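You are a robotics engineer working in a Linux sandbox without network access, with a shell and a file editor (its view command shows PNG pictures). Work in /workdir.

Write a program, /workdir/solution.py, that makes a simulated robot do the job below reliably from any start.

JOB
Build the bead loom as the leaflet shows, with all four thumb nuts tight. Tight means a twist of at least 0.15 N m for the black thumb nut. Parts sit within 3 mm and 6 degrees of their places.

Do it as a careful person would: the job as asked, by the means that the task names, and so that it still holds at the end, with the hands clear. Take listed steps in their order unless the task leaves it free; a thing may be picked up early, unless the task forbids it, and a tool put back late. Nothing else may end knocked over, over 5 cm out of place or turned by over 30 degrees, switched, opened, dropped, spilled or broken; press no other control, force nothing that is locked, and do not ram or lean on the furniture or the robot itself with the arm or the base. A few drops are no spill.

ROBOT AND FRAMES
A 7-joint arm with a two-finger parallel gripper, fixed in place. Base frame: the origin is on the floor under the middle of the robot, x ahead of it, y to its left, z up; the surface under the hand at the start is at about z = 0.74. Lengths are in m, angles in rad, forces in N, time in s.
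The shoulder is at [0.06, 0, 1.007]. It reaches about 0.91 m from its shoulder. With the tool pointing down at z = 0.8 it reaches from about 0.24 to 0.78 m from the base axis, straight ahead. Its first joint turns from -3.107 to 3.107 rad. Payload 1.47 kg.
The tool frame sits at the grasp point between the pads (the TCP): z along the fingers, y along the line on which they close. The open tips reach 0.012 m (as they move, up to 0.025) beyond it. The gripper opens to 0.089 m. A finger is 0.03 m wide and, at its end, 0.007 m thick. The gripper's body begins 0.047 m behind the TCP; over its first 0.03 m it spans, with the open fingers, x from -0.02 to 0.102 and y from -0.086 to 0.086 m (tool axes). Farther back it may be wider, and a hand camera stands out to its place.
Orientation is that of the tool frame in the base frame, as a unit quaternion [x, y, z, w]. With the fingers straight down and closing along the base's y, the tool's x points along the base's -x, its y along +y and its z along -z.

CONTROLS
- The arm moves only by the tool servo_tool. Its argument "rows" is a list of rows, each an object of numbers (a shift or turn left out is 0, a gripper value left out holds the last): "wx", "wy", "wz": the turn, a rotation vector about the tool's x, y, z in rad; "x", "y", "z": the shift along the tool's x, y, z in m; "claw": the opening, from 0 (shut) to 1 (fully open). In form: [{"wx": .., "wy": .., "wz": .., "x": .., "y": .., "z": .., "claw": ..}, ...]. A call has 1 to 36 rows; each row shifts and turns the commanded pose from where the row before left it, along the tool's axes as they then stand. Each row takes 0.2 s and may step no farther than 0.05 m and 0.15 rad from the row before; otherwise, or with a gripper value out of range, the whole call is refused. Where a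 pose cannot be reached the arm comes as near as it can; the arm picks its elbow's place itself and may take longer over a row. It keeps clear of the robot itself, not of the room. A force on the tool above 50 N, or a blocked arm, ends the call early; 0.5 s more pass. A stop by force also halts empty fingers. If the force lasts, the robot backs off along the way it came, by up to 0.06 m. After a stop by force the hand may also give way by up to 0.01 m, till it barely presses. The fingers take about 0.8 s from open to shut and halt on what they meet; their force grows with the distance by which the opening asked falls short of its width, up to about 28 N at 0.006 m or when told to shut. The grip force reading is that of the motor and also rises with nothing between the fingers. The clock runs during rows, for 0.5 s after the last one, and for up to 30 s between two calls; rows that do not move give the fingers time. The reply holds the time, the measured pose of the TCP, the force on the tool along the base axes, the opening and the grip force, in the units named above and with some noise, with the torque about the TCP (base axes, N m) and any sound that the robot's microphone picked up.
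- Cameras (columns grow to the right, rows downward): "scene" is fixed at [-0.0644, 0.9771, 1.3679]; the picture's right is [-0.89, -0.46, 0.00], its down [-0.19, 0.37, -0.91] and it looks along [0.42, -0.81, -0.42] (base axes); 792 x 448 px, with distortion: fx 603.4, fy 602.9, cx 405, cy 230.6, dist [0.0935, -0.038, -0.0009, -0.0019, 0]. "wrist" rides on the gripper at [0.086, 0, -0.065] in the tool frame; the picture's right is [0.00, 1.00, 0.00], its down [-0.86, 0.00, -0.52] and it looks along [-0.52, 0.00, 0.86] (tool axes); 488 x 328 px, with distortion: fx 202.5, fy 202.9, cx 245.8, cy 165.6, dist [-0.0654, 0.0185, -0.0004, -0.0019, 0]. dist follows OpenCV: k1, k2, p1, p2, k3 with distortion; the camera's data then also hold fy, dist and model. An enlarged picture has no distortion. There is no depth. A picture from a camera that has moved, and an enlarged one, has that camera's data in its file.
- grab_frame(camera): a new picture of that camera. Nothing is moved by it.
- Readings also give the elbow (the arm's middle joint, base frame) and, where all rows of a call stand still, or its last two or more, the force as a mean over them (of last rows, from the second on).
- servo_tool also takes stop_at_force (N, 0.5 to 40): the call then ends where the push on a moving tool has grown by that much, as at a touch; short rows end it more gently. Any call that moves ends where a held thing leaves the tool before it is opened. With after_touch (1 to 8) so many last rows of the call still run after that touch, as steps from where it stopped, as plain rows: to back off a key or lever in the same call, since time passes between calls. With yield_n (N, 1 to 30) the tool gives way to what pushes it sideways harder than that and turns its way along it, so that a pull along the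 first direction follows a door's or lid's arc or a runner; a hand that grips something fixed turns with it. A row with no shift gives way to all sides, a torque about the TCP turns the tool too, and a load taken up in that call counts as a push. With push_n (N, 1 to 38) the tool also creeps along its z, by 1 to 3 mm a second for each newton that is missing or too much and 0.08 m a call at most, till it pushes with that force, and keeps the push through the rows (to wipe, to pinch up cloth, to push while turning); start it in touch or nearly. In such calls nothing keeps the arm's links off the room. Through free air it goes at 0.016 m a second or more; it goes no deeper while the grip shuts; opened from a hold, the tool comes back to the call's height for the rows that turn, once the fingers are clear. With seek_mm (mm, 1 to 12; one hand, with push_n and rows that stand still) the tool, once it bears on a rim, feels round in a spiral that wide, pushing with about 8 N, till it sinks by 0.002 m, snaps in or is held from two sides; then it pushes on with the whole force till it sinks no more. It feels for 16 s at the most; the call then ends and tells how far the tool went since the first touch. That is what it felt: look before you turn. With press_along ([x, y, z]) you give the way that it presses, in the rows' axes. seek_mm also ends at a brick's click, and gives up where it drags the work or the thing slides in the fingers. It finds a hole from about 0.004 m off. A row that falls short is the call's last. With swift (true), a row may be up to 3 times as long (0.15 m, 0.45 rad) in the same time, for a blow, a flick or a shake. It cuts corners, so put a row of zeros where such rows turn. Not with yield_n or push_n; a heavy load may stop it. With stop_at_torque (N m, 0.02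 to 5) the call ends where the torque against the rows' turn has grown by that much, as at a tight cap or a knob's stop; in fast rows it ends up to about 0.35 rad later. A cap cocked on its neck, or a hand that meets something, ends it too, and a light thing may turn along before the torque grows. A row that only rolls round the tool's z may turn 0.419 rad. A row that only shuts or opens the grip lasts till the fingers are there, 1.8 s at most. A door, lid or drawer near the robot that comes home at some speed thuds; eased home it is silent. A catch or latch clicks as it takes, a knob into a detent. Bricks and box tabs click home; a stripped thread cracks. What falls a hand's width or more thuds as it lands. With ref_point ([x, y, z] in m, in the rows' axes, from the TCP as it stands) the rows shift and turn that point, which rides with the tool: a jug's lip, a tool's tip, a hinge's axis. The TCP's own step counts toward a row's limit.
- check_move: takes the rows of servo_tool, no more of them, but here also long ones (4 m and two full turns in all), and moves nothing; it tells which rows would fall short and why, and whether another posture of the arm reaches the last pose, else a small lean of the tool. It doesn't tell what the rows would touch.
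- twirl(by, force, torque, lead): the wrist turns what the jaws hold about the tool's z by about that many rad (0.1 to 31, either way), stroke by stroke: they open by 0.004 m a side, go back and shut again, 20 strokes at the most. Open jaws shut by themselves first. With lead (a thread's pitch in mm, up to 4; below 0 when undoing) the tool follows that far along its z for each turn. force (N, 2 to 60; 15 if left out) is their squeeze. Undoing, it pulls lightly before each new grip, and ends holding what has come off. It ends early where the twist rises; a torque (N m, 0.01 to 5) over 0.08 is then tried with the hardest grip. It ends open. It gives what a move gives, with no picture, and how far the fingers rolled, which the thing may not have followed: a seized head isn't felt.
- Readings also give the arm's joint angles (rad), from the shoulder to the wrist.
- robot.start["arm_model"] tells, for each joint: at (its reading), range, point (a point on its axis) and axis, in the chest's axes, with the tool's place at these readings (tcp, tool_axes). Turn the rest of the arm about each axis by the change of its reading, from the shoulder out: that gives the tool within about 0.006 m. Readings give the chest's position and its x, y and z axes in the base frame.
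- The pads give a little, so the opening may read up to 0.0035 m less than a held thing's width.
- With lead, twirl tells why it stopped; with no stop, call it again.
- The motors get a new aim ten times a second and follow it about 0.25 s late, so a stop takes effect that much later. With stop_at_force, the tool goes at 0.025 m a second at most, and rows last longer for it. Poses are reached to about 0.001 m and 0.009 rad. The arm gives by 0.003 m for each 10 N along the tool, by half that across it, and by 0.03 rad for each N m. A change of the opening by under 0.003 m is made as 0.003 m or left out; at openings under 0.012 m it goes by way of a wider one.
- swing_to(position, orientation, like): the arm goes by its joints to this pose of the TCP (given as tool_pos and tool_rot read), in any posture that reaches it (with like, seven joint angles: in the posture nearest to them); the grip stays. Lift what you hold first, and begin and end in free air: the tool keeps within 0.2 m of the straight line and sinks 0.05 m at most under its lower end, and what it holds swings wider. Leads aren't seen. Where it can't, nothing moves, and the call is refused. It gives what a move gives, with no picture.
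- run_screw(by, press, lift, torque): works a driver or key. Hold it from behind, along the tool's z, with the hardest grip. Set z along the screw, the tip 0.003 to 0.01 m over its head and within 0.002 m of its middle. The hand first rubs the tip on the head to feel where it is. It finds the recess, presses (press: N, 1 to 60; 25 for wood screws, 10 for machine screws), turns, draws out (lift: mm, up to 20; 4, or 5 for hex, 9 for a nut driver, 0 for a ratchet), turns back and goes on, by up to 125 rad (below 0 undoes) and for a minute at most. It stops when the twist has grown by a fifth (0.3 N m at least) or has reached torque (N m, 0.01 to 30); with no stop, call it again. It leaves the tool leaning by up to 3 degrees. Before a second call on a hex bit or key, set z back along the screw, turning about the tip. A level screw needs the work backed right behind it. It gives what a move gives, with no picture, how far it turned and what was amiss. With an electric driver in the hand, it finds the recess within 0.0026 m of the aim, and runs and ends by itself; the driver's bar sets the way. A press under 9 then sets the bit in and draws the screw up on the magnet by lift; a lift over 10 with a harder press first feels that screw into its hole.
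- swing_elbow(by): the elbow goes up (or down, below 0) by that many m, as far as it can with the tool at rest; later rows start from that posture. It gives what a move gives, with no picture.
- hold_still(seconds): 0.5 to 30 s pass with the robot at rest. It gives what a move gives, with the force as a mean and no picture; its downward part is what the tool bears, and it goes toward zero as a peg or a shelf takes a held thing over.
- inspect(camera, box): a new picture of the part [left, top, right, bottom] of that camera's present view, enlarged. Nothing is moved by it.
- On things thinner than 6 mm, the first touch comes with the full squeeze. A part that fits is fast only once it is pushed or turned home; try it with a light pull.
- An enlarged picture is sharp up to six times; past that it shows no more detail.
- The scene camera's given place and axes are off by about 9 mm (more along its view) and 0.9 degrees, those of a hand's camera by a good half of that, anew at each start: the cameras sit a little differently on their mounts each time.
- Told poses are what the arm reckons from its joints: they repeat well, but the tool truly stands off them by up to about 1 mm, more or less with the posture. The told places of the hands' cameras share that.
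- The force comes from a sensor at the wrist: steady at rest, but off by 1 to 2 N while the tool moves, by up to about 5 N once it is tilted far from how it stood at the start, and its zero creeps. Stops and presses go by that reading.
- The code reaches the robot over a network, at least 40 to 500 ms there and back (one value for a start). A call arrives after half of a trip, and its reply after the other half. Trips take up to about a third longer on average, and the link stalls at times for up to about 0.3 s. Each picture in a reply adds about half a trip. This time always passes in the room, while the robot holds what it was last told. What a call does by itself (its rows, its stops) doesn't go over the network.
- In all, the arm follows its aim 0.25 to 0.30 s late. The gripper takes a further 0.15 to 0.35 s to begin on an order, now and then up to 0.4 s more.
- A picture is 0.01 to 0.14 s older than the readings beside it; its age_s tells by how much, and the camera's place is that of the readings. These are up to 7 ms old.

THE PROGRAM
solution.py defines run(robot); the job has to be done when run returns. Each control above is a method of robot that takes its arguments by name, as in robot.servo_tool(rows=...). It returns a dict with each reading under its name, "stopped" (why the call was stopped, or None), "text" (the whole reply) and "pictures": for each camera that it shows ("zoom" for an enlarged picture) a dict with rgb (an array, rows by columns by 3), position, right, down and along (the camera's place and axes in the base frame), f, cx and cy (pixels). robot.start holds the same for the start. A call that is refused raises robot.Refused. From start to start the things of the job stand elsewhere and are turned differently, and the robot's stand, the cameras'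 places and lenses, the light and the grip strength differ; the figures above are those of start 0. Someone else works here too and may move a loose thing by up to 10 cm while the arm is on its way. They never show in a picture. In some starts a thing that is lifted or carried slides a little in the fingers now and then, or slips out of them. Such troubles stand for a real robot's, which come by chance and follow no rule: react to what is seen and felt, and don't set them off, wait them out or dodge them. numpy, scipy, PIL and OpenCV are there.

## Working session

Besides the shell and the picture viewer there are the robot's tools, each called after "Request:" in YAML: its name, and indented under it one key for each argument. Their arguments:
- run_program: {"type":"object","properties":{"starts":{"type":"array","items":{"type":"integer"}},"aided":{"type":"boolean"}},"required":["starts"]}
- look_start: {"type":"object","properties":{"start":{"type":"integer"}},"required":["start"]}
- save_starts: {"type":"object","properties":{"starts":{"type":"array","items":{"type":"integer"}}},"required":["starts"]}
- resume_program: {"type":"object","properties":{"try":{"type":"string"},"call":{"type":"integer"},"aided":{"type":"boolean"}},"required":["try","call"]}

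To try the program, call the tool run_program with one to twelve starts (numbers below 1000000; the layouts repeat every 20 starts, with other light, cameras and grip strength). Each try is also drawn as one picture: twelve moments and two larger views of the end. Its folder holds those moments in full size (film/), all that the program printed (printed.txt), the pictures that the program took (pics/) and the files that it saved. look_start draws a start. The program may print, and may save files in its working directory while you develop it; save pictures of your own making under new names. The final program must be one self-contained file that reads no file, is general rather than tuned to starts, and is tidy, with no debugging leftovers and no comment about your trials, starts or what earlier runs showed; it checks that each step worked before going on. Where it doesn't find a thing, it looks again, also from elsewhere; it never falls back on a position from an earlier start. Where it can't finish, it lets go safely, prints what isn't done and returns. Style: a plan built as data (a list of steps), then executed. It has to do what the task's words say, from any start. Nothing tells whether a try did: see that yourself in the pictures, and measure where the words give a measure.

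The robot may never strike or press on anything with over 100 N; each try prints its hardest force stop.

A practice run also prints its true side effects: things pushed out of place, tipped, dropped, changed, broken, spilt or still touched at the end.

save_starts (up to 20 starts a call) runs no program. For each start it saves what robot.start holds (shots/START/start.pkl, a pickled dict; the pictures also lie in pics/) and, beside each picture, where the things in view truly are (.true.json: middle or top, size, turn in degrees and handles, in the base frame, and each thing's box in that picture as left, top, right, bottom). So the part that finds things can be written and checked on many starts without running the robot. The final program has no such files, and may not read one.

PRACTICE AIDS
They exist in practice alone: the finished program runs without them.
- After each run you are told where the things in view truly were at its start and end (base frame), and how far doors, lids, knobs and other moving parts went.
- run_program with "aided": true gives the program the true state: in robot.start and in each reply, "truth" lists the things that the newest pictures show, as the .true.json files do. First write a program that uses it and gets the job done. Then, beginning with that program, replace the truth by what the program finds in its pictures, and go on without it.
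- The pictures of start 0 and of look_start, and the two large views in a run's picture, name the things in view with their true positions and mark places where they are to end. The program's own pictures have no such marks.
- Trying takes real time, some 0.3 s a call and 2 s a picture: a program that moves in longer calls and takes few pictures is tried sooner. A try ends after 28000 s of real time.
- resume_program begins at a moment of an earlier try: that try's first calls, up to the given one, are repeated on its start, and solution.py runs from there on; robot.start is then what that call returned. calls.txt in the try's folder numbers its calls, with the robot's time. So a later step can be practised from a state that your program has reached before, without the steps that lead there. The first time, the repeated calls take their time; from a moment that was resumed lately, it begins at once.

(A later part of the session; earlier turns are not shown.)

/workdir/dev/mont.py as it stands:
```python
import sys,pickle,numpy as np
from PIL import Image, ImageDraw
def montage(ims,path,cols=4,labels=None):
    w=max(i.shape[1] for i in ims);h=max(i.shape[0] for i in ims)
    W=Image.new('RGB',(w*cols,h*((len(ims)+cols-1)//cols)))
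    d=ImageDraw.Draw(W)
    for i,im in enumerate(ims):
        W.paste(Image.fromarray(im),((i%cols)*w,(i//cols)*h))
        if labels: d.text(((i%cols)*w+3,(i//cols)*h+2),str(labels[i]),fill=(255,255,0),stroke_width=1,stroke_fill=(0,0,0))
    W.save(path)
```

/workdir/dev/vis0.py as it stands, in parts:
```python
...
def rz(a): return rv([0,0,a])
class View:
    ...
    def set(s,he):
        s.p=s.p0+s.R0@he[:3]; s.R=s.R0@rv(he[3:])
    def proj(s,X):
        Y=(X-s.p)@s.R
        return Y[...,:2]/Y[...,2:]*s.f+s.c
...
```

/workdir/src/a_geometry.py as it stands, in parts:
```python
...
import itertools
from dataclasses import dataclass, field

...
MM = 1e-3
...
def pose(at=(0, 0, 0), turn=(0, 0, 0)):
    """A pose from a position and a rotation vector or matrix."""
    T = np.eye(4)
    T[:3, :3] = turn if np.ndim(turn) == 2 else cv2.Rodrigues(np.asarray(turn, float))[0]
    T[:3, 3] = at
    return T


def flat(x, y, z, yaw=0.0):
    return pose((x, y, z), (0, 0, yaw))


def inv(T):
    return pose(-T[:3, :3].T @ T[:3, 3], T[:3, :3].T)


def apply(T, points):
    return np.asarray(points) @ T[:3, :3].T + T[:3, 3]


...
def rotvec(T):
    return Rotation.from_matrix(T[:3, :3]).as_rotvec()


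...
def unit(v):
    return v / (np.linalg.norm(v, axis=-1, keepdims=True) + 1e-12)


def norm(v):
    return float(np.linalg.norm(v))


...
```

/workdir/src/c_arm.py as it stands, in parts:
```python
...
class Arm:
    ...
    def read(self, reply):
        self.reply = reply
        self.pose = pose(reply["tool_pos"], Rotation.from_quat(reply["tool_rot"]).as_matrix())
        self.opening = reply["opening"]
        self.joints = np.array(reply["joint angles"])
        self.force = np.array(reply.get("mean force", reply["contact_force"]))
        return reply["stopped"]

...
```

View /workdir/pics/s23.png

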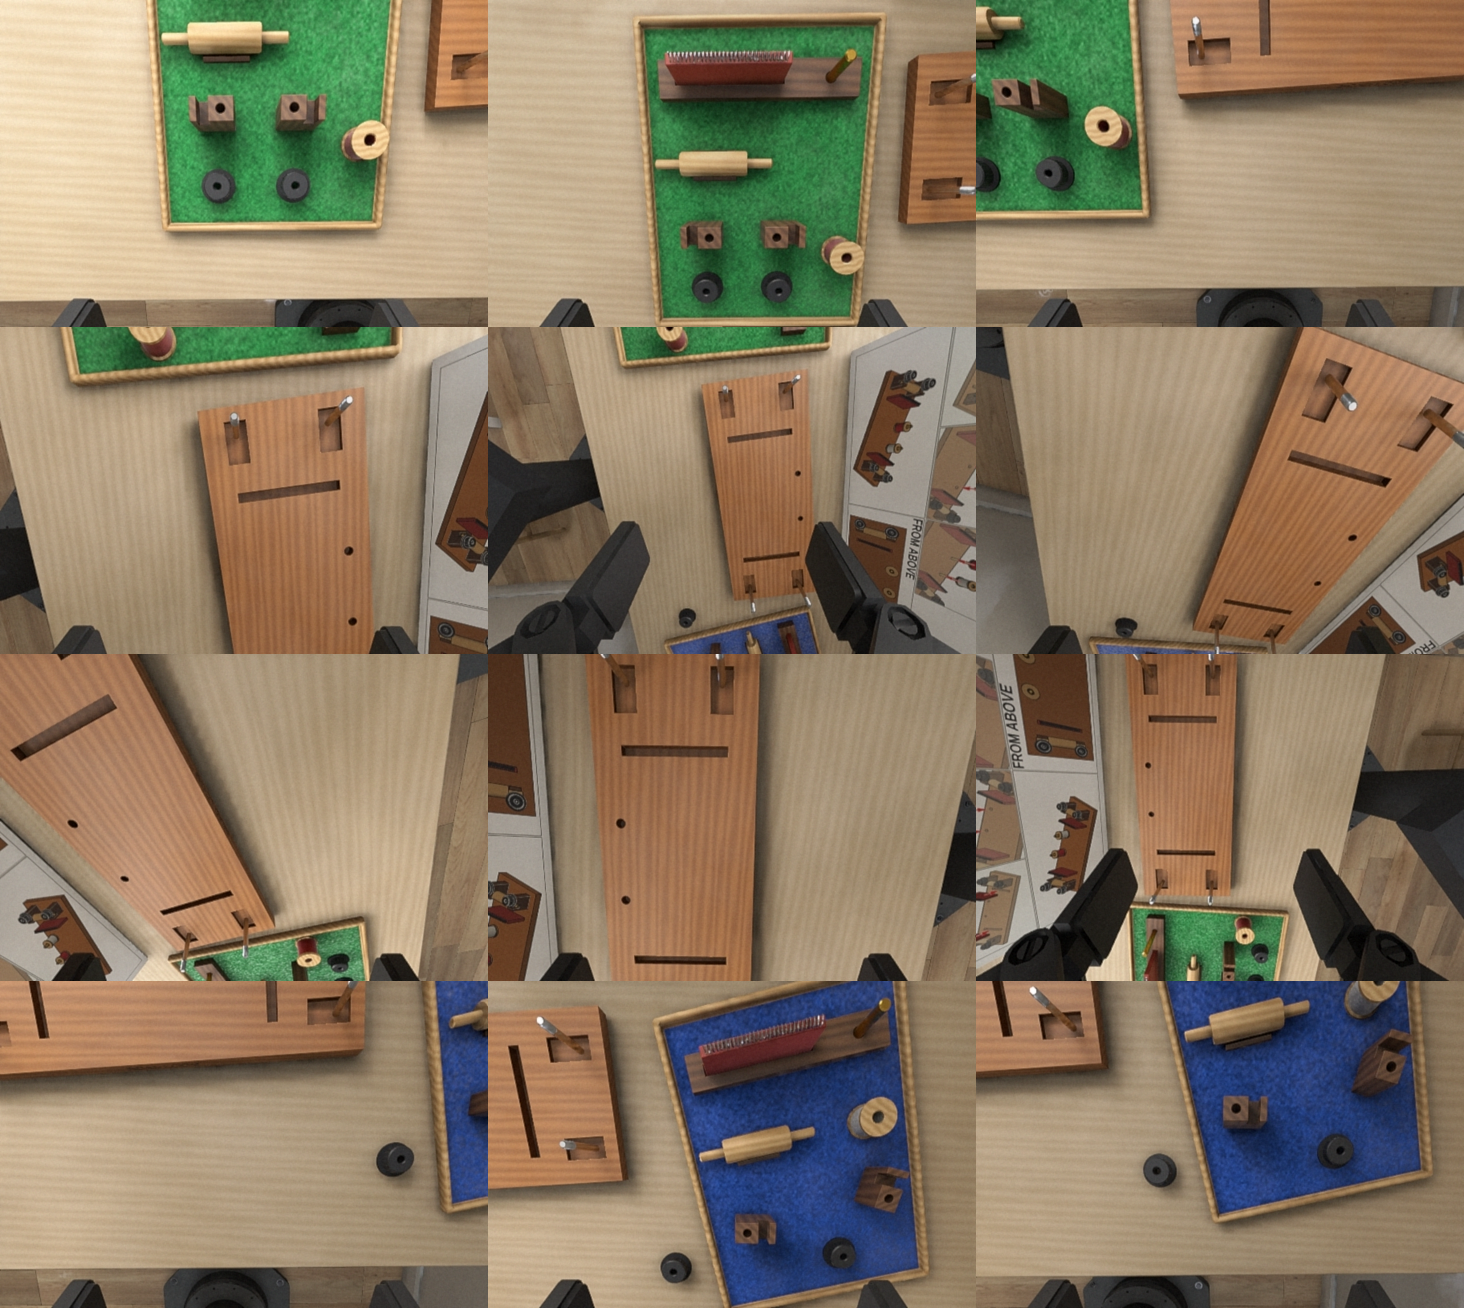

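```bash
cd /workdir; python -c "
import pickle,sys,glob,json
sys.path.insert(0,'dev')
from mont import *
L=pickle.load(open('runs/006_start0/log.pkl','rb'))
print(len(L))
montage([L[i]['pic']['rgb'] for i in (1,2,5,17,19,20,21,22,23,26,29,32)],'pics/c.png',3,labels=(1,2,5,17,19,20,21,22,23,26,29,32))
for f in sorted(glob.glob('shots/*/pics/*.true.json')):
    for t in json.load(open(f))['things']:
        if t['name'] not in('loom bed','loom post','warp roller','red warp comb','reel pin','red thread reel','white thread reel','black thumb nut'): print(f,t)
" | cut -c1-230 | head -50
```

```text
48
```

View /workdir/pics/c.png

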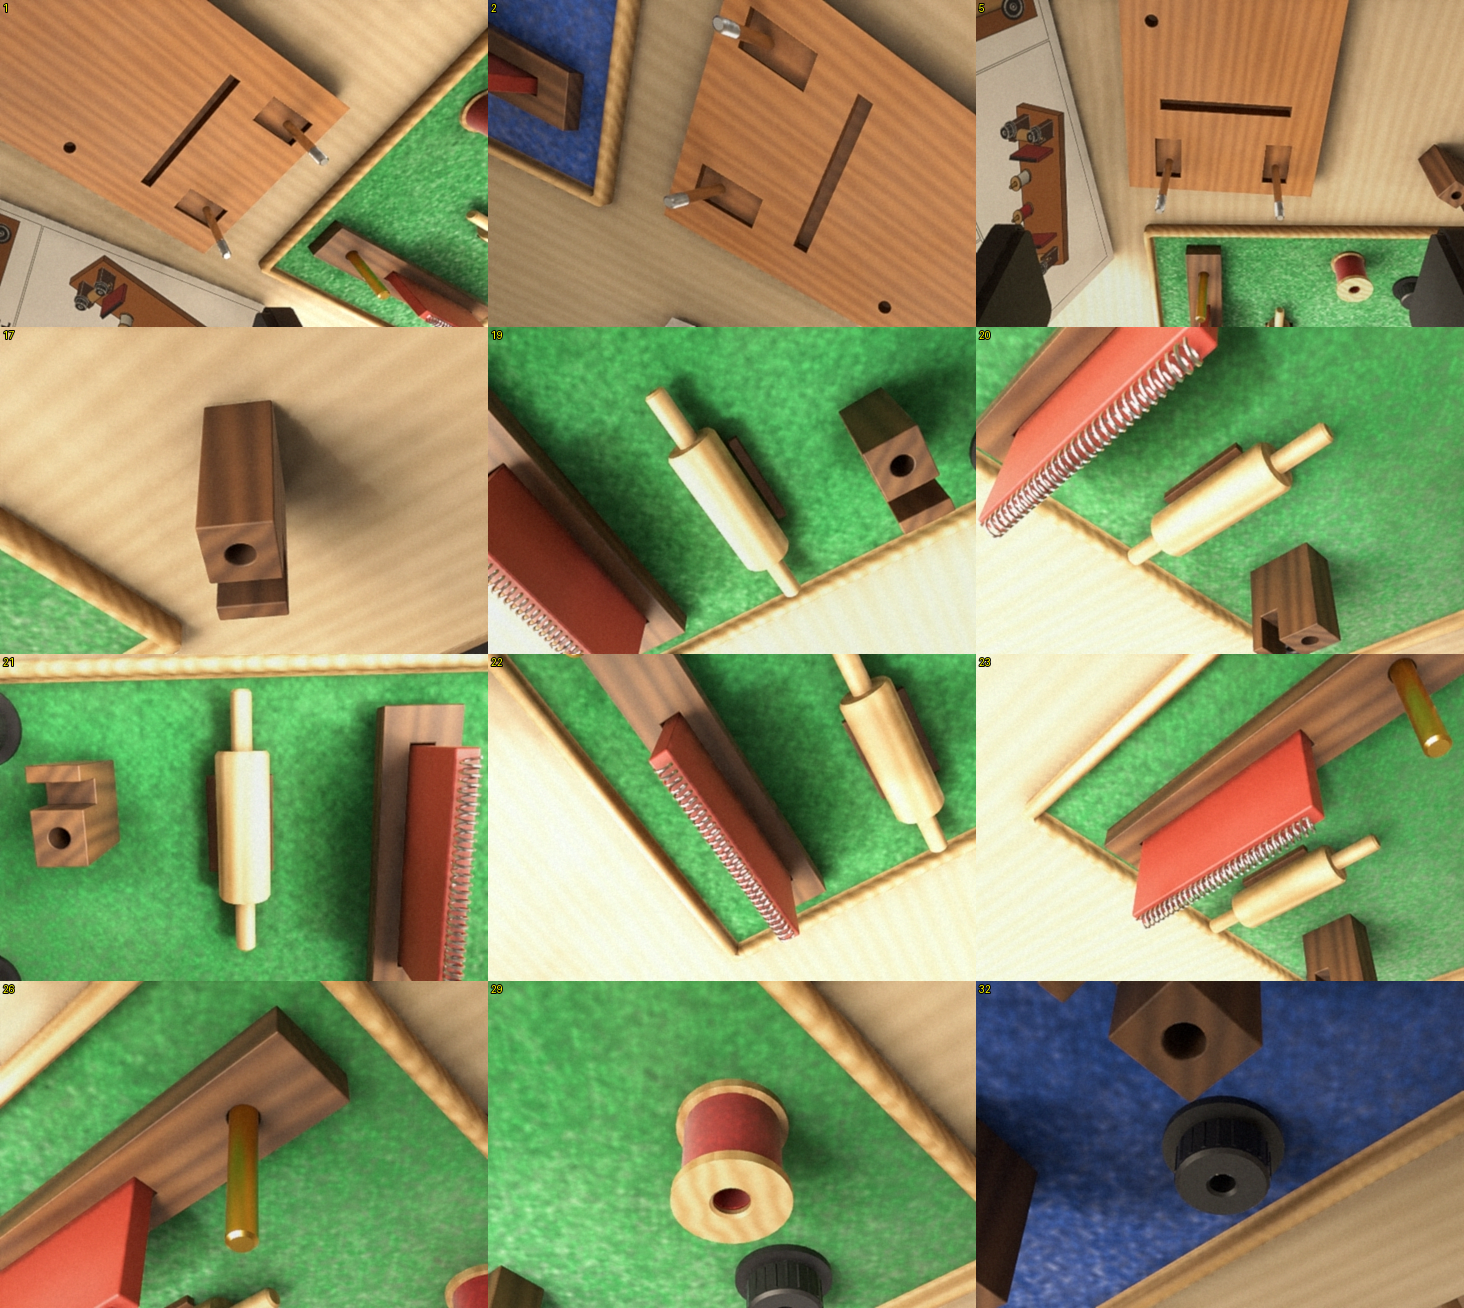

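```bash
cd /workdir; python -c "
import pickle,sys,glob,json
seen=set()
for f in sorted(glob.glob('runs/00[6-9]*/log.pkl')):
    d=pickle.load(open(f,'rb'))
    L=d['log'] if isinstance(d,dict) else d
    for l in L:
        for t in (l.get('truth') or []):
            if t['name'] not in('loom bed','loom post','warp roller','red warp comb','reel pin','red thread reel','white thread reel','black thumb nut'):
                k=(f,str(t))
                if k not in seen: seen.add(k); print(f[5:-8],t)
" | cut -c1-200 | head -30; ls runs/009_start23 runs/009_start23/* | head -40; cat runs/009_start23/printed.txt | head
python -c "
import pickle,sys,glob
sys.path.insert(0,'/workdir/dev')
from mont import *
fs=sorted(glob.glob('/workdir/runs/00[89]*/log.pkl'))[:6]
montage([pickle.load(open(f,'rb'))['start']['pictures']['scene']['rgb'] for f in fs],'/workdir/pics/c.png',2,labels=fs)"
```

```text
runs/009_start23/calls.txt
runs/009_start23/film.png
runs/009_start23/log.pkl
runs/009_start23/printed.txt
runs/009_start23/solution.py

runs/009_start23:
calls.txt
film
film.png
log.pkl
pics
printed.txt
solution.py

runs/009_start23/film:
00_0s.png
01_5s.png
02_5s.png
03_13s.png
04_13s.png
05_21s.png
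06_21s.png
07_27s.png
08_27s.png
09_32s.png
10_32s.png
11_32s.png

runs/009_start23/pics:
000_scene.json
000_scene.png
000_wrist.json
000_wrist.png
001_zoom.json
001_zoom.png
004_zoom.json
004_zoom.png
006_zoom.json
006_zoom.png
```

View /workdir/pics/c.png

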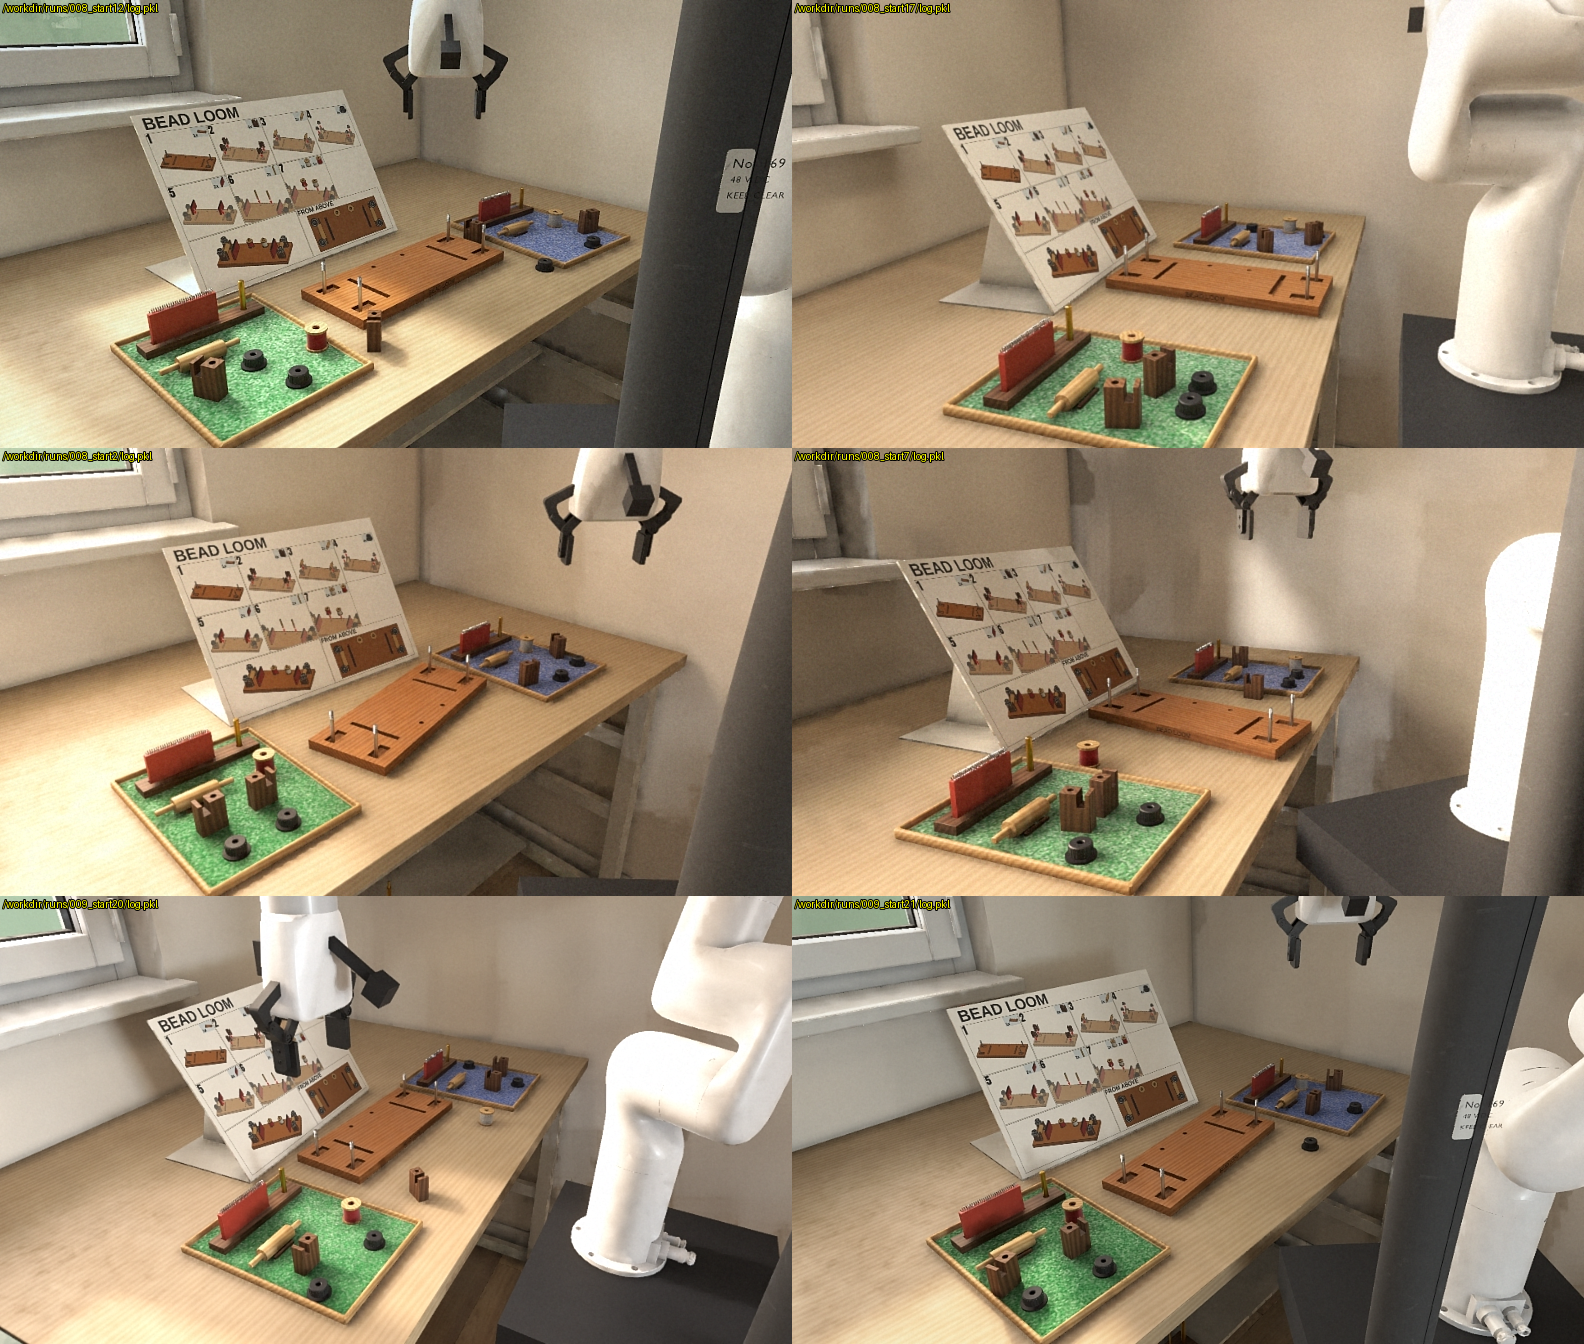

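```bash
cd /workdir; cat > src/b_shapes.py <<'EOF'


# ---------------------------------------------------------------- shapes

def spaced(low, high, spacing):
    count = max(2, round((high - low) / spacing))
    return low + (np.arange(count) + 0.5) * (high - low) / count


def circle(radius, spacing):
    """Evenly spread directions round the z axis."""
    angles = spaced(0, 2 * np.pi, min(spacing / radius, 0.5))
    return np.c_[np.cos(angles), np.sin(angles), 0 * angles]


class Shape:
    """A union of solids in a thing's own frame, with its edges and skin. Given in mm, kept in m.

    blocks: (x0, x1, y0, y1, z0, z1); rods: (x, y, z0, z1, radius);
    holes: (x, y, z, radius) and slots: (x0, x1, y0, y1, z) are mouths in level faces.
    """

    def __init__(self, blocks=(), rods=(), holes=(), slots=(), spacing=2.5):
        self.blocks = np.reshape(blocks, (-1, 3, 2)) * MM
        self.rods = np.reshape(rods, (-1, 5)) * MM
        self.holes = np.reshape(holes, (-1, 4)) * MM
        self.slots = np.reshape(slots, (-1, 5)) * MM
        self.spacing = spacing * MM

    def gaps(self, points):
        """The signed distance of each point from each solid."""
        low, high = self.blocks[..., 0], self.blocks[..., 1]
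        beyond = np.maximum(low - points[:, None], points[:, None] - high)
        x, y, z0, z1, radius = self.rods.T
        aside = np.hypot(points[:, :1] - x, points[:, 1:2] - y) - radius
        past = np.stack([aside, np.maximum(z0 - points[:, 2:], points[:, 2:] - z1)], -1)
        return np.hstack([np.linalg.norm(np.maximum(d, 0), axis=-1) + np.minimum(d.max(-1), 0) for d in (beyond, past)])

    def gap(self, points):
        return self.gaps(points).min(1)

    def hides(self, points, eye, margin=-0.15 * MM):
        """Which points have this shape, grown by margin, between them and the eye."""
        rays = eye - points
        rays[abs(rays) < 1e-9] = 1e-9
        hidden = np.zeros(len(points), bool)
        for low, high in self.blocks.transpose(0, 2, 1):
            a, b = (low - margin - points) / rays, (high + margin - points) / rays
            hidden |= np.minimum(np.maximum(a, b).min(1), 1) > np.maximum(np.minimum(a, b).max(1), 0)
        for x, y, z0, z1, radius in self.rods:
            offsets = points[:, :2] - (x, y)
            square, along = (rays[:, :2] ** 2).sum(1), (offsets * rays[:, :2]).sum(1)
            chord = np.sqrt(np.maximum(along ** 2 - square * ((offsets ** 2).sum(1) - (radius + margin) ** 2), 0))
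            a, b = (z0 - margin - points[:, 2]) / rays[:, 2], (z1 + margin - points[:, 2]) / rays[:, 2]
            enter = np.maximum((-along - chord) / square, np.minimum(a, b))
            leave = np.minimum((-along + chord) / square, np.maximum(a, b))
            hidden |= np.minimum(leave, 1) > np.maximum(enter, 0)
        return hidden

    def box_edges(self, box, axes):
        for axis in axes:
            others = [i for i in range(3) if i != axis]
            for corner in set(itertools.product(*box[others])):
                steps = spaced(*box[axis], self.spacing)
                points = np.zeros((len(steps), 3))
                points[:, axis], points[:, others] = steps, corner
                yield points, *(np.tile(np.eye(3)[i], (len(steps), 1)) for i in (axis, *others))

    def ring_edge(self, x, y, z, radius):
        out = circle(radius, self.spacing)
        return (x, y, z) + radius * out, np.cross(Z, out), out, np.tile(Z, (len(out), 1))

    @cached_property
    def edges(self):
        """Points on the outer creases and on the mouths, with their tangents."""
        creases = [edge for box in self.blocks for edge in self.box_edges(box, range(3))]
        creases += [self.ring_edge(x, y, z, radius) for x, y, *ends, radius in self.rods for z in ends]
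        points, tangents, a, b = map(np.vstack, zip(*creases))
        filled = sum(self.gap(points + 0.1 * MM * (i * a + j * b)) < 0 for i in (-1, 1) for j in (-1, 1))
        mouths = [self.ring_edge(*hole) for hole in self.holes]
        for *outline, z in self.slots:
            mouths += self.box_edges(np.reshape([*outline, z, z], (3, 2)), range(2))
        return (np.vstack([points[filled == 1], *(mouth[0] for mouth in mouths)]),
                np.vstack([tangents[filled == 1], *(mouth[1] for mouth in mouths)]))

    def outline(self, eye):
        """The edges and the rods' flanks that are seen from the eye."""
        points, tangents = [self.edges[0]], [self.edges[1]]
        for x, y, z0, z1, radius in self.rods:
            bearing = np.arctan2(eye[1] - y, eye[0] - x)
            half = np.arccos(min(1, radius / np.hypot(eye[0] - x, eye[1] - y)))
            heights = spaced(z0, z1, min(self.spacing, 2.5 * MM))[:, None]
            for angle in (bearing - half, bearing + half):
                points.append((x + radius * np.cos(angle), y + radius * np.sin(angle), 0) + heights * Z)
                tangents.append(np.tile(Z, (len(heights), 1)))
        points, tangents = np.vstack(points), np.vstack(tangents)
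        seen = ~self.hides(points, eye)
        return points[seen], tangents[seen]

    @cached_property
    def skin(self):
        """Points spread over the surface."""
        faces = []
        for box in self.blocks:
            steps = [np.linspace(*ends, len(spaced(*ends, 1.5 * self.spacing)) + 1) for ends in box]
            faces.append(np.stack(np.meshgrid(*steps), -1).reshape(-1, 3))
        for x, y, z0, z1, radius in self.rods:
            for r in np.arange(radius, 0, -1.5 * self.spacing):
                for z in np.linspace(z0, z1, len(spaced(z0, z1, 1.5 * self.spacing)) + 1):
                    faces.append((x, y, z) + r * circle(r, 1.5 * self.spacing))
        points = np.vstack(faces)
        return points[self.gap(points) > -1e-6]


def tip_reach(opening):
    """How far the fingertips stand beyond the TCP."""
    return np.sqrt(0.055 ** 2 - (opening / 2 - 0.009) ** 2) - 0.030


def hand_shape(opening):
    """The fingers, their links, the palm, the camera and the wrist, in the tool's frame."""
    y, tip = opening / 2 / MM, tip_reach(opening) / MM
    finger = [(15, y, y + 7, tip - 42, tip), (9, y + 7, y + 14, tip - 42, tip - 9),
              (16, y, y + 26, tip - 50, tip - 33), (20, 0, y + 42, -80, tip - 48)]
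    return Shape(blocks=[(-x, x, *sorted((side * y0, side * y1)), z0, z1)
                         for x, y0, y1, z0, z1 in finger for side in (-1, 1)]
                 + [(-45, 45, -60, 60, -300, -77), (45, 106, -18, 18, -120, -45), (-72, -45, -20, 20, -130, -85)])
EOF
sed -i 's/^from dataclasses import dataclass, field$/from dataclasses import dataclass, field\nfrom functools import cached_property/' src/a_geometry.py
python - <<'EOF'
import pickle,numpy as np,sys
sys.path.insert(0,'dev')
from vis0 import *
from scipy.optimize import least_squares
# leaflet corners read from the scene pictures
C={'008_start12':[(130,116),(345,90),(398,230),(198,299)],'008_start17':[(943-792,125),(1086-792,108),(1158-792,232),(1056-792,310)],'008_start2':[(163,548-448),(372,518-448),(418,659-448),(230,724-448)],'009_start21':[(947-792,1009-896),(1145-792,969-896),(1197-792,1101-896),(1022-792,1178-896)]}
for k,c in C.items():
    pic=pickle.load(open(f'runs/{k}/log.pkl','rb'))['start']['pictures']['scene'];v=View(pic)
    K=np.array([[pic['f'],0,pic['cx']],[0,pic['fy'],pic['cy']],[0,0,1]])
    u=cv2.undistortPoints(np.array(c,float)[:,None],K,np.array(pic['dist']))[:,0]*v.f+v.c
    def res(x):
        X,Y,yaw,W,H,lean=x
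        P=np.array([[H*np.cos(lean),W/2,H*np.sin(lean)],[H*np.cos(lean),-W/2,H*np.sin(lean)],[0,-W/2,0],[0,W/2,0]])@rz(yaw).T+[X,Y,.742]
        return (v.proj(P)-u).ravel()
    r=least_squares(res,[.6,.2,.4,.4,.3,.9]);print(k,r.x.round(3),abs(r.fun).max().round(1))
EOF
```

```text
008_start12 [0.57  0.49  0.756 0.416 0.297 1.043] 0.4
008_start17 [ 0.654 -0.2    0.044  0.445  0.303  1.034] 1.1
008_start2 [0.646 0.482 0.74  0.427 0.306 1.062] 1.0
009_start21 [0.501 0.467 0.759 0.421 0.297 1.039] 0.5
```

```bash
cd /workdir; cat > src/b_vision.py <<'EOF'


# ---------------------------------------------------------------- pictures

class View:
    """An undistorted picture, the camera's pose, and the things that stand between it and the room."""

    def __init__(self, picture, mount=np.eye(4), screens=()):
        axes = np.array([picture["right"], picture["down"], picture["along"]]).T
        self.told = pose(picture["position"], Rotation.from_matrix(axes).as_matrix())
        self.camera = self.told @ mount
        self.focal, self.middle = picture["f"], np.array([picture["cx"], picture["cy"]])
        self.rgb, self.screens = picture["rgb"], screens
        self.size = np.array(self.rgb.shape[1::-1])
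        self.image = cv2.GaussianBlur(np.sqrt(self.rgb.astype(np.float32) + 20), (0, 0), 0.8)

    @property
    def eye(self):
        return self.camera[:3, 3]

    def project(self, points):
        local = (points - self.eye) @ self.camera[:3, :3]
        return local[..., :2] / np.maximum(local[..., 2:], 1e-3) * self.focal + self.middle

    def frames(self, pixels):
        return np.all((pixels > 3) & (pixels < self.size - 4), axis=-1)

    def shows(self, points, others=()):
        """Which points are in the picture and behind neither the hand nor the other things."""
        shown = self.frames(self.project(points))
        for thing, margin in [(s, 2 * MM) for s in self.screens] + [(o, -0.15 * MM) for o in others]:
            back = inv(thing.pose)
            shown[shown] = ~thing.shape.hides(apply(back, points[shown]), apply(back, self.eye), margin)
        return shown

    def outline(self, shape, T):
        """Points on the shape's visible edges, and the edges' normals in the picture."""
        points, tangents = shape.outline(apply(inv(T), self.eye))
        points = apply(T, points)
        along = unit(self.project(points + 1e-4 * tangents @ T[:3, :3].T) - self.project(points))
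        return points, np.c_[-along[:, 1], along[:, 0]]

    def match(self, shape, T, reach, others):
        """Seeks the edges within reach pixels of where the pose T puts them. Offsets are nan where there is none."""
        points, normals = self.outline(shape, T)
        shown = self.shows(points, others)
        points, normals = points[shown], normals[shown]
        if not len(points):
            return points, normals, np.zeros(0)
        steps, along = np.arange(-reach - 2, reach + 3), np.c_[normals[:, 1], -normals[:, 0]]
        across = self.project(points)[:, None] + steps[:, None] * normals[:, None]
        profile = sum(cv2.remap(self.image, (across + side * along[:, None]).astype(np.float32), None,
                                cv2.INTER_LINEAR, borderMode=cv2.BORDER_REPLICATE) for side in (-1.5, 0, 1.5))
        slope = (np.linalg.norm(profile[:, 2:] - profile[:, :-2], axis=2)
                 / np.linalg.norm(profile, axis=2).mean(1, keepdims=True))
        before, here, after = slope[:, :-2], slope[:, 1:-1], slope[:, 2:]
        merit = (here >= before) * (here > after) * here * np.exp(-0.5 * (steps[2:-2] / (0.6 * reach)) ** 2)
        best = np.arange(len(points)), merit.argmax(1)
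        offsets = steps[2:-2][best[1]] + (0.5 * (before - after) / np.minimum(before - 2 * here + after, -1e-9))[best]
        return points, normals, np.where((merit[best] > 0) & (here[best] > 0.025), offsets, np.nan)

    def gradients(self, points, normals):
        """How many pixels each point moves along its normal for each metre that it moves in the room."""
        local = (points - self.eye) @ self.camera[:3, :3]
        inward = -(normals * local[:, :2]).sum(1) / local[:, 2]
        return np.c_[normals, inward] * (self.focal / local[:, 2:]) @ self.camera[:3, :3].T


def fit(shape, T, views, spread, others=(), reaches=(8, 5, 3, 2, 2), axes=np.eye(3), calibrate=False):
    """Draws the pose T onto the edges in the views; returns it and the share of its edges that were found.

    spread: how far T may be off along and about the given axes.
    With calibrate, the camera's place on its mount is fitted too, and the views are corrected.
    """
    spread = np.r_[spread, [8 * MM] * 3 + [0.015] * 3 if calibrate else [1e-9] * 6]
    moved, share = np.zeros(12), 0.0
    for reach in reaches:
        rows, offsets = [], []
        for view in views:
            points, normals, found = view.match(shape, T, reach, others)
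            pull = view.gradients(points, normals)
            rows.append(np.hstack([pull @ axes, np.cross(points - T[:3, 3], pull) @ axes, -pull @ view.camera[:3, :3],
                                   -np.cross(points - view.eye, pull) @ view.camera[:3, :3]]) * spread)
            offsets.append(found)
        rows, offsets = np.vstack(rows), np.concatenate(offsets)
        found = ~np.isnan(offsets)
        if found.sum() < 12:
            return T, 0.0
        rows, offsets, step = rows[found], offsets[found], np.zeros(12)
        for scale in np.array([4, 2, 1.4, 1, 1]) * max(0.6, reach / 4):
            weighted = rows.T * min(1, 40 / len(rows)) ** 0.5 / (1 + ((offsets - rows @ step) / scale) ** 2)
            step = np.linalg.solve(weighted @ rows + np.eye(12), weighted @ offsets - moved)
        share = np.sum(abs(offsets - rows @ step) < 1.0) / len(found)
        moved += step
        step *= spread
        T = pose(T[:3, 3] + axes @ step[:3], pose(turn=axes @ step[3:6])[:3, :3] @ T[:3, :3])
        if calibrate:
            for view in views:
                view.camera = view.camera @ pose(step[6:9], step[9:])
    return T, share
EOF
cat > src/b_things.py <<'EOF'


# ---------------------------------------------------------------- the things

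TABLE = 0.74
CORNERS = [(end, side) for end in (-1, 1) for side in (-1, 1)]

BED = Shape(blocks=[(-170, 170, -70, 70, 0, 18)],
            rods=[(148 * end, 40 * side, 10, 66, 3) for end, side in CORNERS],
            holes=[(35 * end, 50, 18, 4.1) for end in (-1, 1)],
            slots=[(110 * end - 4.3, 110 * end + 4.3, -45.3, 45.3, 18) for end in (-1, 1)]
            + [(141 * end - 17.5, 141 * end + 17.5, 40 * side - 9.5, 40 * side + 9.5, 18) for end, side in CORNERS],
            spacing=4)
TRAY = Shape(blocks=[(-140, 140, -105, 105, 0, 5), (-140, -133, -105, 105, 0, 14), (133, 140, -105, 105, 0, 14),
                     (-140, 140, -105, -98, 0, 14), (-140, 140, 98, 105, 0, 14)], spacing=6)
HOLDER = Shape(blocks=[(-15, 15, -115, 60, 0, 12)], spacing=4)
LEAFLET = Shape(blocks=[(0, 1, -210, 210, 0, 297)], spacing=10)
POST = Shape(blocks=[(-2.4, 17, -9, 9, 0, 45), (-17, -11.6, -9, 9, 0, 45), (-17, 17, -9, 9, 0, 28.6)],
             holes=[(7, 0, z, 3.75) for z in (0, 45)], spacing=2)
ROLLER = Shape(rods=[(0, 0, -30, 30, 10.5), (0, 0, -52, 52, 4)], spacing=2)
NUT = Shape(rods=[(0, 0, 0, 3, 16), (0, 0, 0, 15, 12), (0, 0, 0, 16, 11)], holes=[(0, 0, z, 3.7) for z in (0, 16)],
            spacing=2)
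COMB = Shape(blocks=[(-3.8, 3.8, -45, 45, 0, 52)])
PIN = Shape(rods=[(0, 0, 1, 54, 4), (0, 0, 0, 55, 3)], spacing=2)
REEL = Shape(rods=[(0, 0, 0, 3, 15), (0, 0, 27, 30, 15), (0, 0, 0, 30, 13)], holes=[(0, 0, z, 4.65) for z in (0, 30)],
             spacing=2)


@dataclass(eq=False)
class Body:
    shape: Shape
    pose: np.ndarray
EOF
cat > dev/lib.py <<'EOF'
import sys,pickle,glob,time,os
sys.path.insert(0,'/workdir/dev')
from mont import montage
for _f in os.environ.get('SRC','a_geometry b_shapes b_vision b_things').split(): exec(compile(open(f'/workdir/src/{_f}.py').read(),_f,'exec'))
np.set_printoptions(precision=3,suppress=True,linewidth=170)
def overlay(v,bodies,sc=1,others=()):
    im=cv2.resize(v.rgb,None,fx=sc,fy=sc,interpolation=cv2.INTER_CUBIC)
    for b in bodies:
        P,n=v.outline(b.shape,b.pose);P=P[v.shows(P,[o for o in others if o is not b])]
        for u in v.project(P):
            x,y=np.round((u+.5)*sc-.5).astype(int); im[y,x]=(0,255,255)
            if sc>1: im[y:y+2,x:x+2]=(0,255,255)
    return im
def truth_body(t):
    n=t['name'];x,y,z=t['centre'];a=np.radians(t['yaw']);f=t['foot_top_z'][0]
    if n=='warp roller': return Body(ROLLER,flat(x,y,.7555,a+np.pi/2)@pose(turn=(0,np.pi/2,0)))
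    s={'loom bed':BED,'loom post':POST,'red warp comb':COMB,'reel pin':PIN,'red thread reel':REEL,'white thread reel':REEL,'black thumb nut':NUT}[n]
    return Body(s,flat(x,y,f,a))
SETS=sorted(glob.glob('/workdir/runs/00[89]*/log.pkl'))
EOF
cat > dev/v1.py <<'EOF'
exec(open('/workdir/dev/lib.py').read())
out={}
for f in SETS:
    t0=time.time()
    d=pickle.load(open(f,'rb'));L=[l for l in d['log'] if l['tag']!='leaf']
    V=[View(l['pic'],screens=[Body(hand_shape(l['opening']),l['T'])]) for l in L]
    tr=L[0]['truth'];B=[truth_body(t) for t in tr]
    bed=B[0];T0=bed.pose
    bed.pose,q=fit(BED,T0,V,[.01,.01,.001,.002,.002,.05],reaches=(14,10,8,5,3,2,2),calibrate=True)
    m=inv(V[0].told)@V[0].camera
    print(f[14:-8],'bed',round(q,2),(bed.pose-T0)[:3,3]*1e3,'mount',m[:3,3]*1e3,rotvec(m)*1e3,round(time.time()-t0,1))
    s=''
    for t,b in zip(tr[1:],B[1:]):
        T0=b.pose;W=[v for v in V if v.shows(T0[None,:3,3])[0]]
        if not W: s+=' -';continue
        b.pose,q=fit(b.shape,T0,W,[.01,.01,.0007,.002,.002,.2],others=[o for o in B if o is not b],reaches=(5,3,2,2))
        s+=f" {t['name'].split()[-1][:3]}{q:.2f}/{norm((b.pose-T0)[:2,3])*1e3:.1f}"
    print('   ',s,round(time.time()-t0,1))
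    out[f]=(m,[(t['name'],b.pose) for t,b in zip(tr,B)])
    if '23' in f: montage([overlay(v,B,1,B) for v in V],'pics/c.png',3)
pickle.dump(out,open('dev/ref.pkl','wb'))
EOF
python dev/v1.py
```

```text
008_start12 bed 0.0 [0. 0. 0.] mount [0. 0. 0.] [0. 0. 0.] 0.0
     - - - - - - - - - - - - - - - 0.1
008_start17 bed 0.0 [0. 0. 0.] mount [0. 0. 0.] [0. 0. 0.] 0.0
     - - - - - - - - - - - - - - - 0.1
008_start2 bed 0.0 [0. 0. 0.] mount [0. 0. 0.] [0. 0. 0.] 0.0
     - - - - - - - - - - - - - - - 0.1
008_start7 bed 0.0 [0. 0. 0.] mount [0. 0. 0.] [0. 0. 0.] 0.0
     - - - - - - - - - - - - - - - 0.1
009_start20 bed 0.0 [0. 0. 0.] mount [0. 0. 0.] [0. 0. 0.] 0.0
     - - - - - - - - - - - - - - - 0.1
009_start21 bed 0.0 [0. 0. 0.] mount [0. 0. 0.] [0. 0. 0.] 0.0
     - - - - - - - - - - - - - - - 0.1
009_start23 bed 0.0 [0. 0. 0.] mount [0. 0. 0.] [0. 0. 0.] 0.0
     - - - - - - - - - - - - - - - 0.1
009_start24 bed 0.0 [0. 0. 0.] mount [0. 0. 0.] [0. 0. 0.] 0.0
     - - - - - - - - - - - - - - - 0.1
009_start25 bed 0.0 [0. 0. 0.] mount [0. 0. 0.] [0. 0. 0.] 0.0
     - - - - - - - - - - - - - - - 0.1
009_start26 bed 0.0 [0. 0. 0.] mount [0. 0. 0.] [0. 0. 0.] 0.0
     - - - - - - - - - - - - - - - 0.1
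009_start28 bed 0.0 [0. 0. 0.] mount [0. 0. 0.] [0. 0. 0.] 0.0
     - - - - - - - - - - - - - - - 0.1
009_start30 bed 0.0 [0. 0. 0.] mount [0. 0. 0.] [0. 0. 0.] 0.0
     - - - - - - - - - - - - - - - 0.1
009_start33 bed 0.0 [0. 0. 0.] mount [0. 0. 0.] [0. 0. 0.] 0.0
     - - - - - - - - - - - - - - - 0.1
009_start35 bed 0.0 [0. 0. 0.] mount [0. 0. 0.] [0. 0. 0.] 0.0
     - - - - - - - - - - - - - - - 0.1
009_start36 bed 0.0 [0. 0. 0.] mount [0. 0. 0.] [0. 0. 0.] 0.0
     - - - - - - - - - - - - - - - 0.1
009_start39 bed 0.0 [0. 0. 0.] mount [0. 0. 0.] [0. 0. 0.] 0.0
     - - - - - - - - - - - - - - - 0.1
```

```bash
cd /workdir; python - <<'EOF'
s=open('src/b_shapes.py').read()
i=s.index('def hand_shape')
s=s[:i]+'''PALM = [(-45, 45, -60, 60, -300, -77), (-72, -45, -20, 20, -130, -85)]
CAMERA_HOUSING = [(45, 106, -18, 18, -120, -45)]


def hand_shape(opening, extras=CAMERA_HOUSING):
    """The fingers, their links and the palm, in the tool's frame."""
    y, tip = opening / 2 / MM, tip_reach(opening) / MM
    finger = [(15, y, y + 7, tip - 42, tip), (9, y + 7, y + 14, tip - 42, tip - 9),
              (16, y, y + 26, tip - 50, tip - 33), (20, 0, y + 42, -80, tip - 48)]
    return Shape(blocks=[(-x, x, *sorted((side * y0, side * y1)), z0, z1)
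                         for x, y0, y1, z0, z1 in finger for side in (-1, 1)] + PALM + extras)
'''
open('src/b_shapes.py','w').write(s)
EOF
sed -i "s/hand_shape(l\['opening'\])/hand_shape(l['opening'],[])/" dev/v1.py; python dev/v1.py
```

```text
008_start12 bed 0.69 [ 0.308 -0.038 -0.889] mount [ 1.44   1.332 -8.365] [-8.085 -0.314 11.065] 0.2
     pos0.84/1.8 pos0.90/0.7 rol0.83/0.8 com0.62/1.5 pin0.65/0.7 ree0.77/0.8 pos0.83/0.4 pos0.81/1.0 rol0.80/0.9 com0.89/0.1 pin0.74/1.1 ree0.79/0.6 nut0.75/0.5 nut0.79/0.8 nut0.76/0.2 0.7
008_start17 bed 0.73 [-0.998  0.158  0.11 ] mount [0.739 2.552 4.475] [-5.145  1.214 -0.238] 0.2
     pos0.80/0.4 pos0.85/0.7 rol0.91/0.8 com0.79/1.4 pin0.64/1.1 ree0.81/0.8 pos0.85/1.0 pos0.79/0.9 rol0.88/0.6 com0.65/0.6 pin0.64/0.5 ree0.86/1.2 nut0.74/1.3 nut0.76/1.1 nut0.76/1.2 0.6
008_start2 bed 0.71 [-0.002  0.923 -0.912] mount [-1.373  0.713 -1.441] [-4.273 -1.377 10.439] 0.2
     pos0.94/0.7 pos0.81/0.8 rol0.80/1.2 com0.75/0.5 pin0.69/1.2 ree0.86/0.8 pos0.90/1.6 pos0.81/1.2 rol0.86/1.1 com0.53/2.9 pin0.61/0.5 ree0.89/0.9 nut0.86/1.0 nut0.80/1.2 nut0.84/1.5 0.6
008_start7 bed 0.69 [-0.579 -0.251  0.071] mount [  0.08   -0.848 -10.927] [-2.964 -3.544 -2.086] 0.2
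     pos0.82/1.0 pos0.85/1.4 rol0.89/1.3 com0.69/1.0 pin0.66/1.2 ree0.76/0.9 pos0.85/1.1 pos0.91/1.8 rol0.87/1.4 com0.55/0.8 pin0.63/1.6 ree0.86/1.5 nut0.84/1.2 nut0.79/1.4 nut0.86/1.5 0.7
009_start20 bed 0.73 [ 2.388  0.562 -0.392] mount [ 0.607  4.838 -8.081] [ 4.203 -0.163  2.083] 0.2
     pos0.96/2.3 pos0.93/1.7 rol0.92/2.7 com0.62/2.1 pin0.62/2.5 ree0.86/2.4 pos0.89/1.8 pos0.95/2.0 rol0.87/1.5 com0.52/1.8 pin0.67/1.6 ree0.74/2.3 nut0.83/2.4 nut0.78/2.2 nut0.74/2.0 0.7
009_start21 bed 0.71 [ 0.635 -0.503 -0.649] mount [1.61  3.511 0.541] [-8.093  6.364 -0.752] 0.2
     pos0.78/1.1 pos0.84/1.0 rol0.91/1.2 com0.67/1.4 pin0.74/1.1 ree0.78/0.8 pos0.84/1.6 pos0.90/1.1 rol0.91/1.6 com0.58/2.5 pin0.60/1.1 ree0.80/0.8 nut0.82/1.5 nut0.75/1.0 nut0.79/0.8 0.6
009_start23 bed 0.39 [-0.851  0.023  0.711] mount [ 0.641 -4.058  2.794] [-14.812   2.782  -7.861] 0.2
     pos0.51/2.3 pos0.42/2.1 rol0.44/2.1 com0.39/3.6 pin0.48/2.9 ree0.34/1.7 pos0.58/1.9 pos0.34/2.5 rol0.39/1.1 com0.48/1.2 pin0.41/4.0 ree0.24/1.2 nut0.35/0.4 nut0.30/0.5 nut0.27/0.6 0.7
009_start24 bed 0.75 [-0.563  1.477  0.197] mount [ -0.257  -1.857 -11.891] [-1.294 11.812  9.451] 0.2
     pos0.95/0.7 pos0.75/1.4 rol0.76/1.2 com0.83/0.8 pin0.66/1.8 ree0.86/0.8 pos0.95/0.9 pos0.79/1.0 rol0.86/1.8 com0.72/2.0 pin0.59/0.8 ree0.88/1.6 nut0.85/1.3 nut0.81/1.0 nut0.85/1.4 0.7
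009_start25 bed 0.74 [-0.879  0.149 -0.674] mount [ 1.86  -0.831 -8.36 ] [-7.046  5.371 -8.005] 0.2
     pos0.82/1.5 pos0.89/1.4 rol0.95/1.7 com0.60/1.2 pin0.76/1.3 ree0.83/1.6 pos0.85/1.5 pos0.96/1.1 rol0.88/1.4 com0.55/1.8 pin0.67/1.7 ree0.85/1.3 nut0.80/1.6 nut0.77/1.5 nut0.74/1.0 0.7
009_start26 bed 0.74 [-0.714  1.591 -0.642] mount [-1.627  0.139 -1.645] [-5.889 -4.689 -6.605] 0.2
     pos0.88/1.3 pos0.89/1.2 rol0.90/1.6 com0.57/0.7 pin0.64/1.8 ree0.79/0.9 pos0.86/1.5 pos0.87/1.1 rol0.89/1.8 com0.89/2.1 pin0.72/1.9 ree0.91/1.9 nut0.84/1.0 nut0.79/1.8 nut0.78/1.5 0.6
009_start28 bed 0.68 [-0.157 -0.279 -0.296] mount [ 2.672  0.103 -2.901] [-1.872 -2.326  5.286] 0.2
     pos0.83/0.5 pos0.79/0.4 rol0.86/0.2 com0.72/0.9 pin0.80/0.5 ree0.50/0.0 pos0.72/0.1 pos0.83/0.4 rol0.88/0.7 com0.70/0.6 pin0.68/0.5 ree0.81/0.3 nut0.79/0.1 nut0.77/0.1 nut0.68/0.5 0.7
009_start30 bed 0.75 [ 0.036 -0.207 -0.62 ] mount [-0.2    0.083  7.055] [ 3.153  6.728 -0.418] 0.2
     pos0.82/0.5 pos0.80/0.8 rol0.90/0.5 com0.87/0.4 pin0.72/0.2 ree0.73/0.4 pos0.81/0.9 pos0.84/0.5 rol0.83/0.1 com0.90/0.6 pin0.69/0.8 ree0.89/0.5 nut0.76/0.7 nut0.73/0.8 nut0.72/0.7 0.7
009_start33 bed 0.72 [-0.372  0.91  -0.99 ] mount [-0.929 -0.507  6.987] [ 5.188 -2.965  2.685] 0.2
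     pos0.85/1.2 pos0.85/0.5 rol0.88/0.4 com0.73/0.9 pin0.74/0.9 ree0.82/0.6 pos0.88/1.0 pos0.91/0.3 rol0.89/0.3 com0.75/1.2 pin0.68/0.1 ree0.81/0.5 nut0.74/0.9 nut0.78/1.4 nut0.79/0.4 0.7
009_start35 bed 0.74 [-0.988  1.021  0.001] mount [-2.602  0.934  8.007] [ 7.373 -4.344  0.298] 0.2
     pos0.79/0.8 pos0.75/1.2 rol0.86/1.6 com0.80/1.0 pin0.64/1.4 ree0.80/1.1 pos0.94/1.8 pos0.96/1.3 rol0.84/1.5 com0.73/2.1 pin0.68/1.8 ree0.94/0.9 nut0.85/1.3 nut0.79/1.0 nut0.77/1.2 0.6
009_start36 bed 0.78 [-0.377  0.154 -0.966] mount [-8.592 -1.325 -1.425] [-7.659  7.846  0.254] 0.2
     pos0.89/0.4 pos0.88/0.8 rol0.90/0.5 com0.90/0.8 pin0.82/1.4 ree0.80/0.8 pos0.93/0.9 pos0.88/0.3 rol0.85/0.8 com0.73/0.9 pin0.75/1.4 ree0.86/0.2 nut0.82/0.8 nut0.79/0.8 nut0.80/0.2 0.6
009_start39 bed 0.72 [-0.046 -0.026 -1.158] mount [ 2.801  0.049 12.906] [ 5.403 -8.148  7.817] 0.2
     pos0.88/0.6 pos0.91/0.5 rol0.92/0.7 com0.68/0.6 pin0.67/0.5 ree0.78/0.8 pos0.89/0.0 pos0.80/0.3 rol0.86/0.3 com0.54/2.2 pin0.53/0.7 ree0.91/0.3 nut0.74/0.7 nut0.69/0.3 nut0.82/0.4 0.7
```

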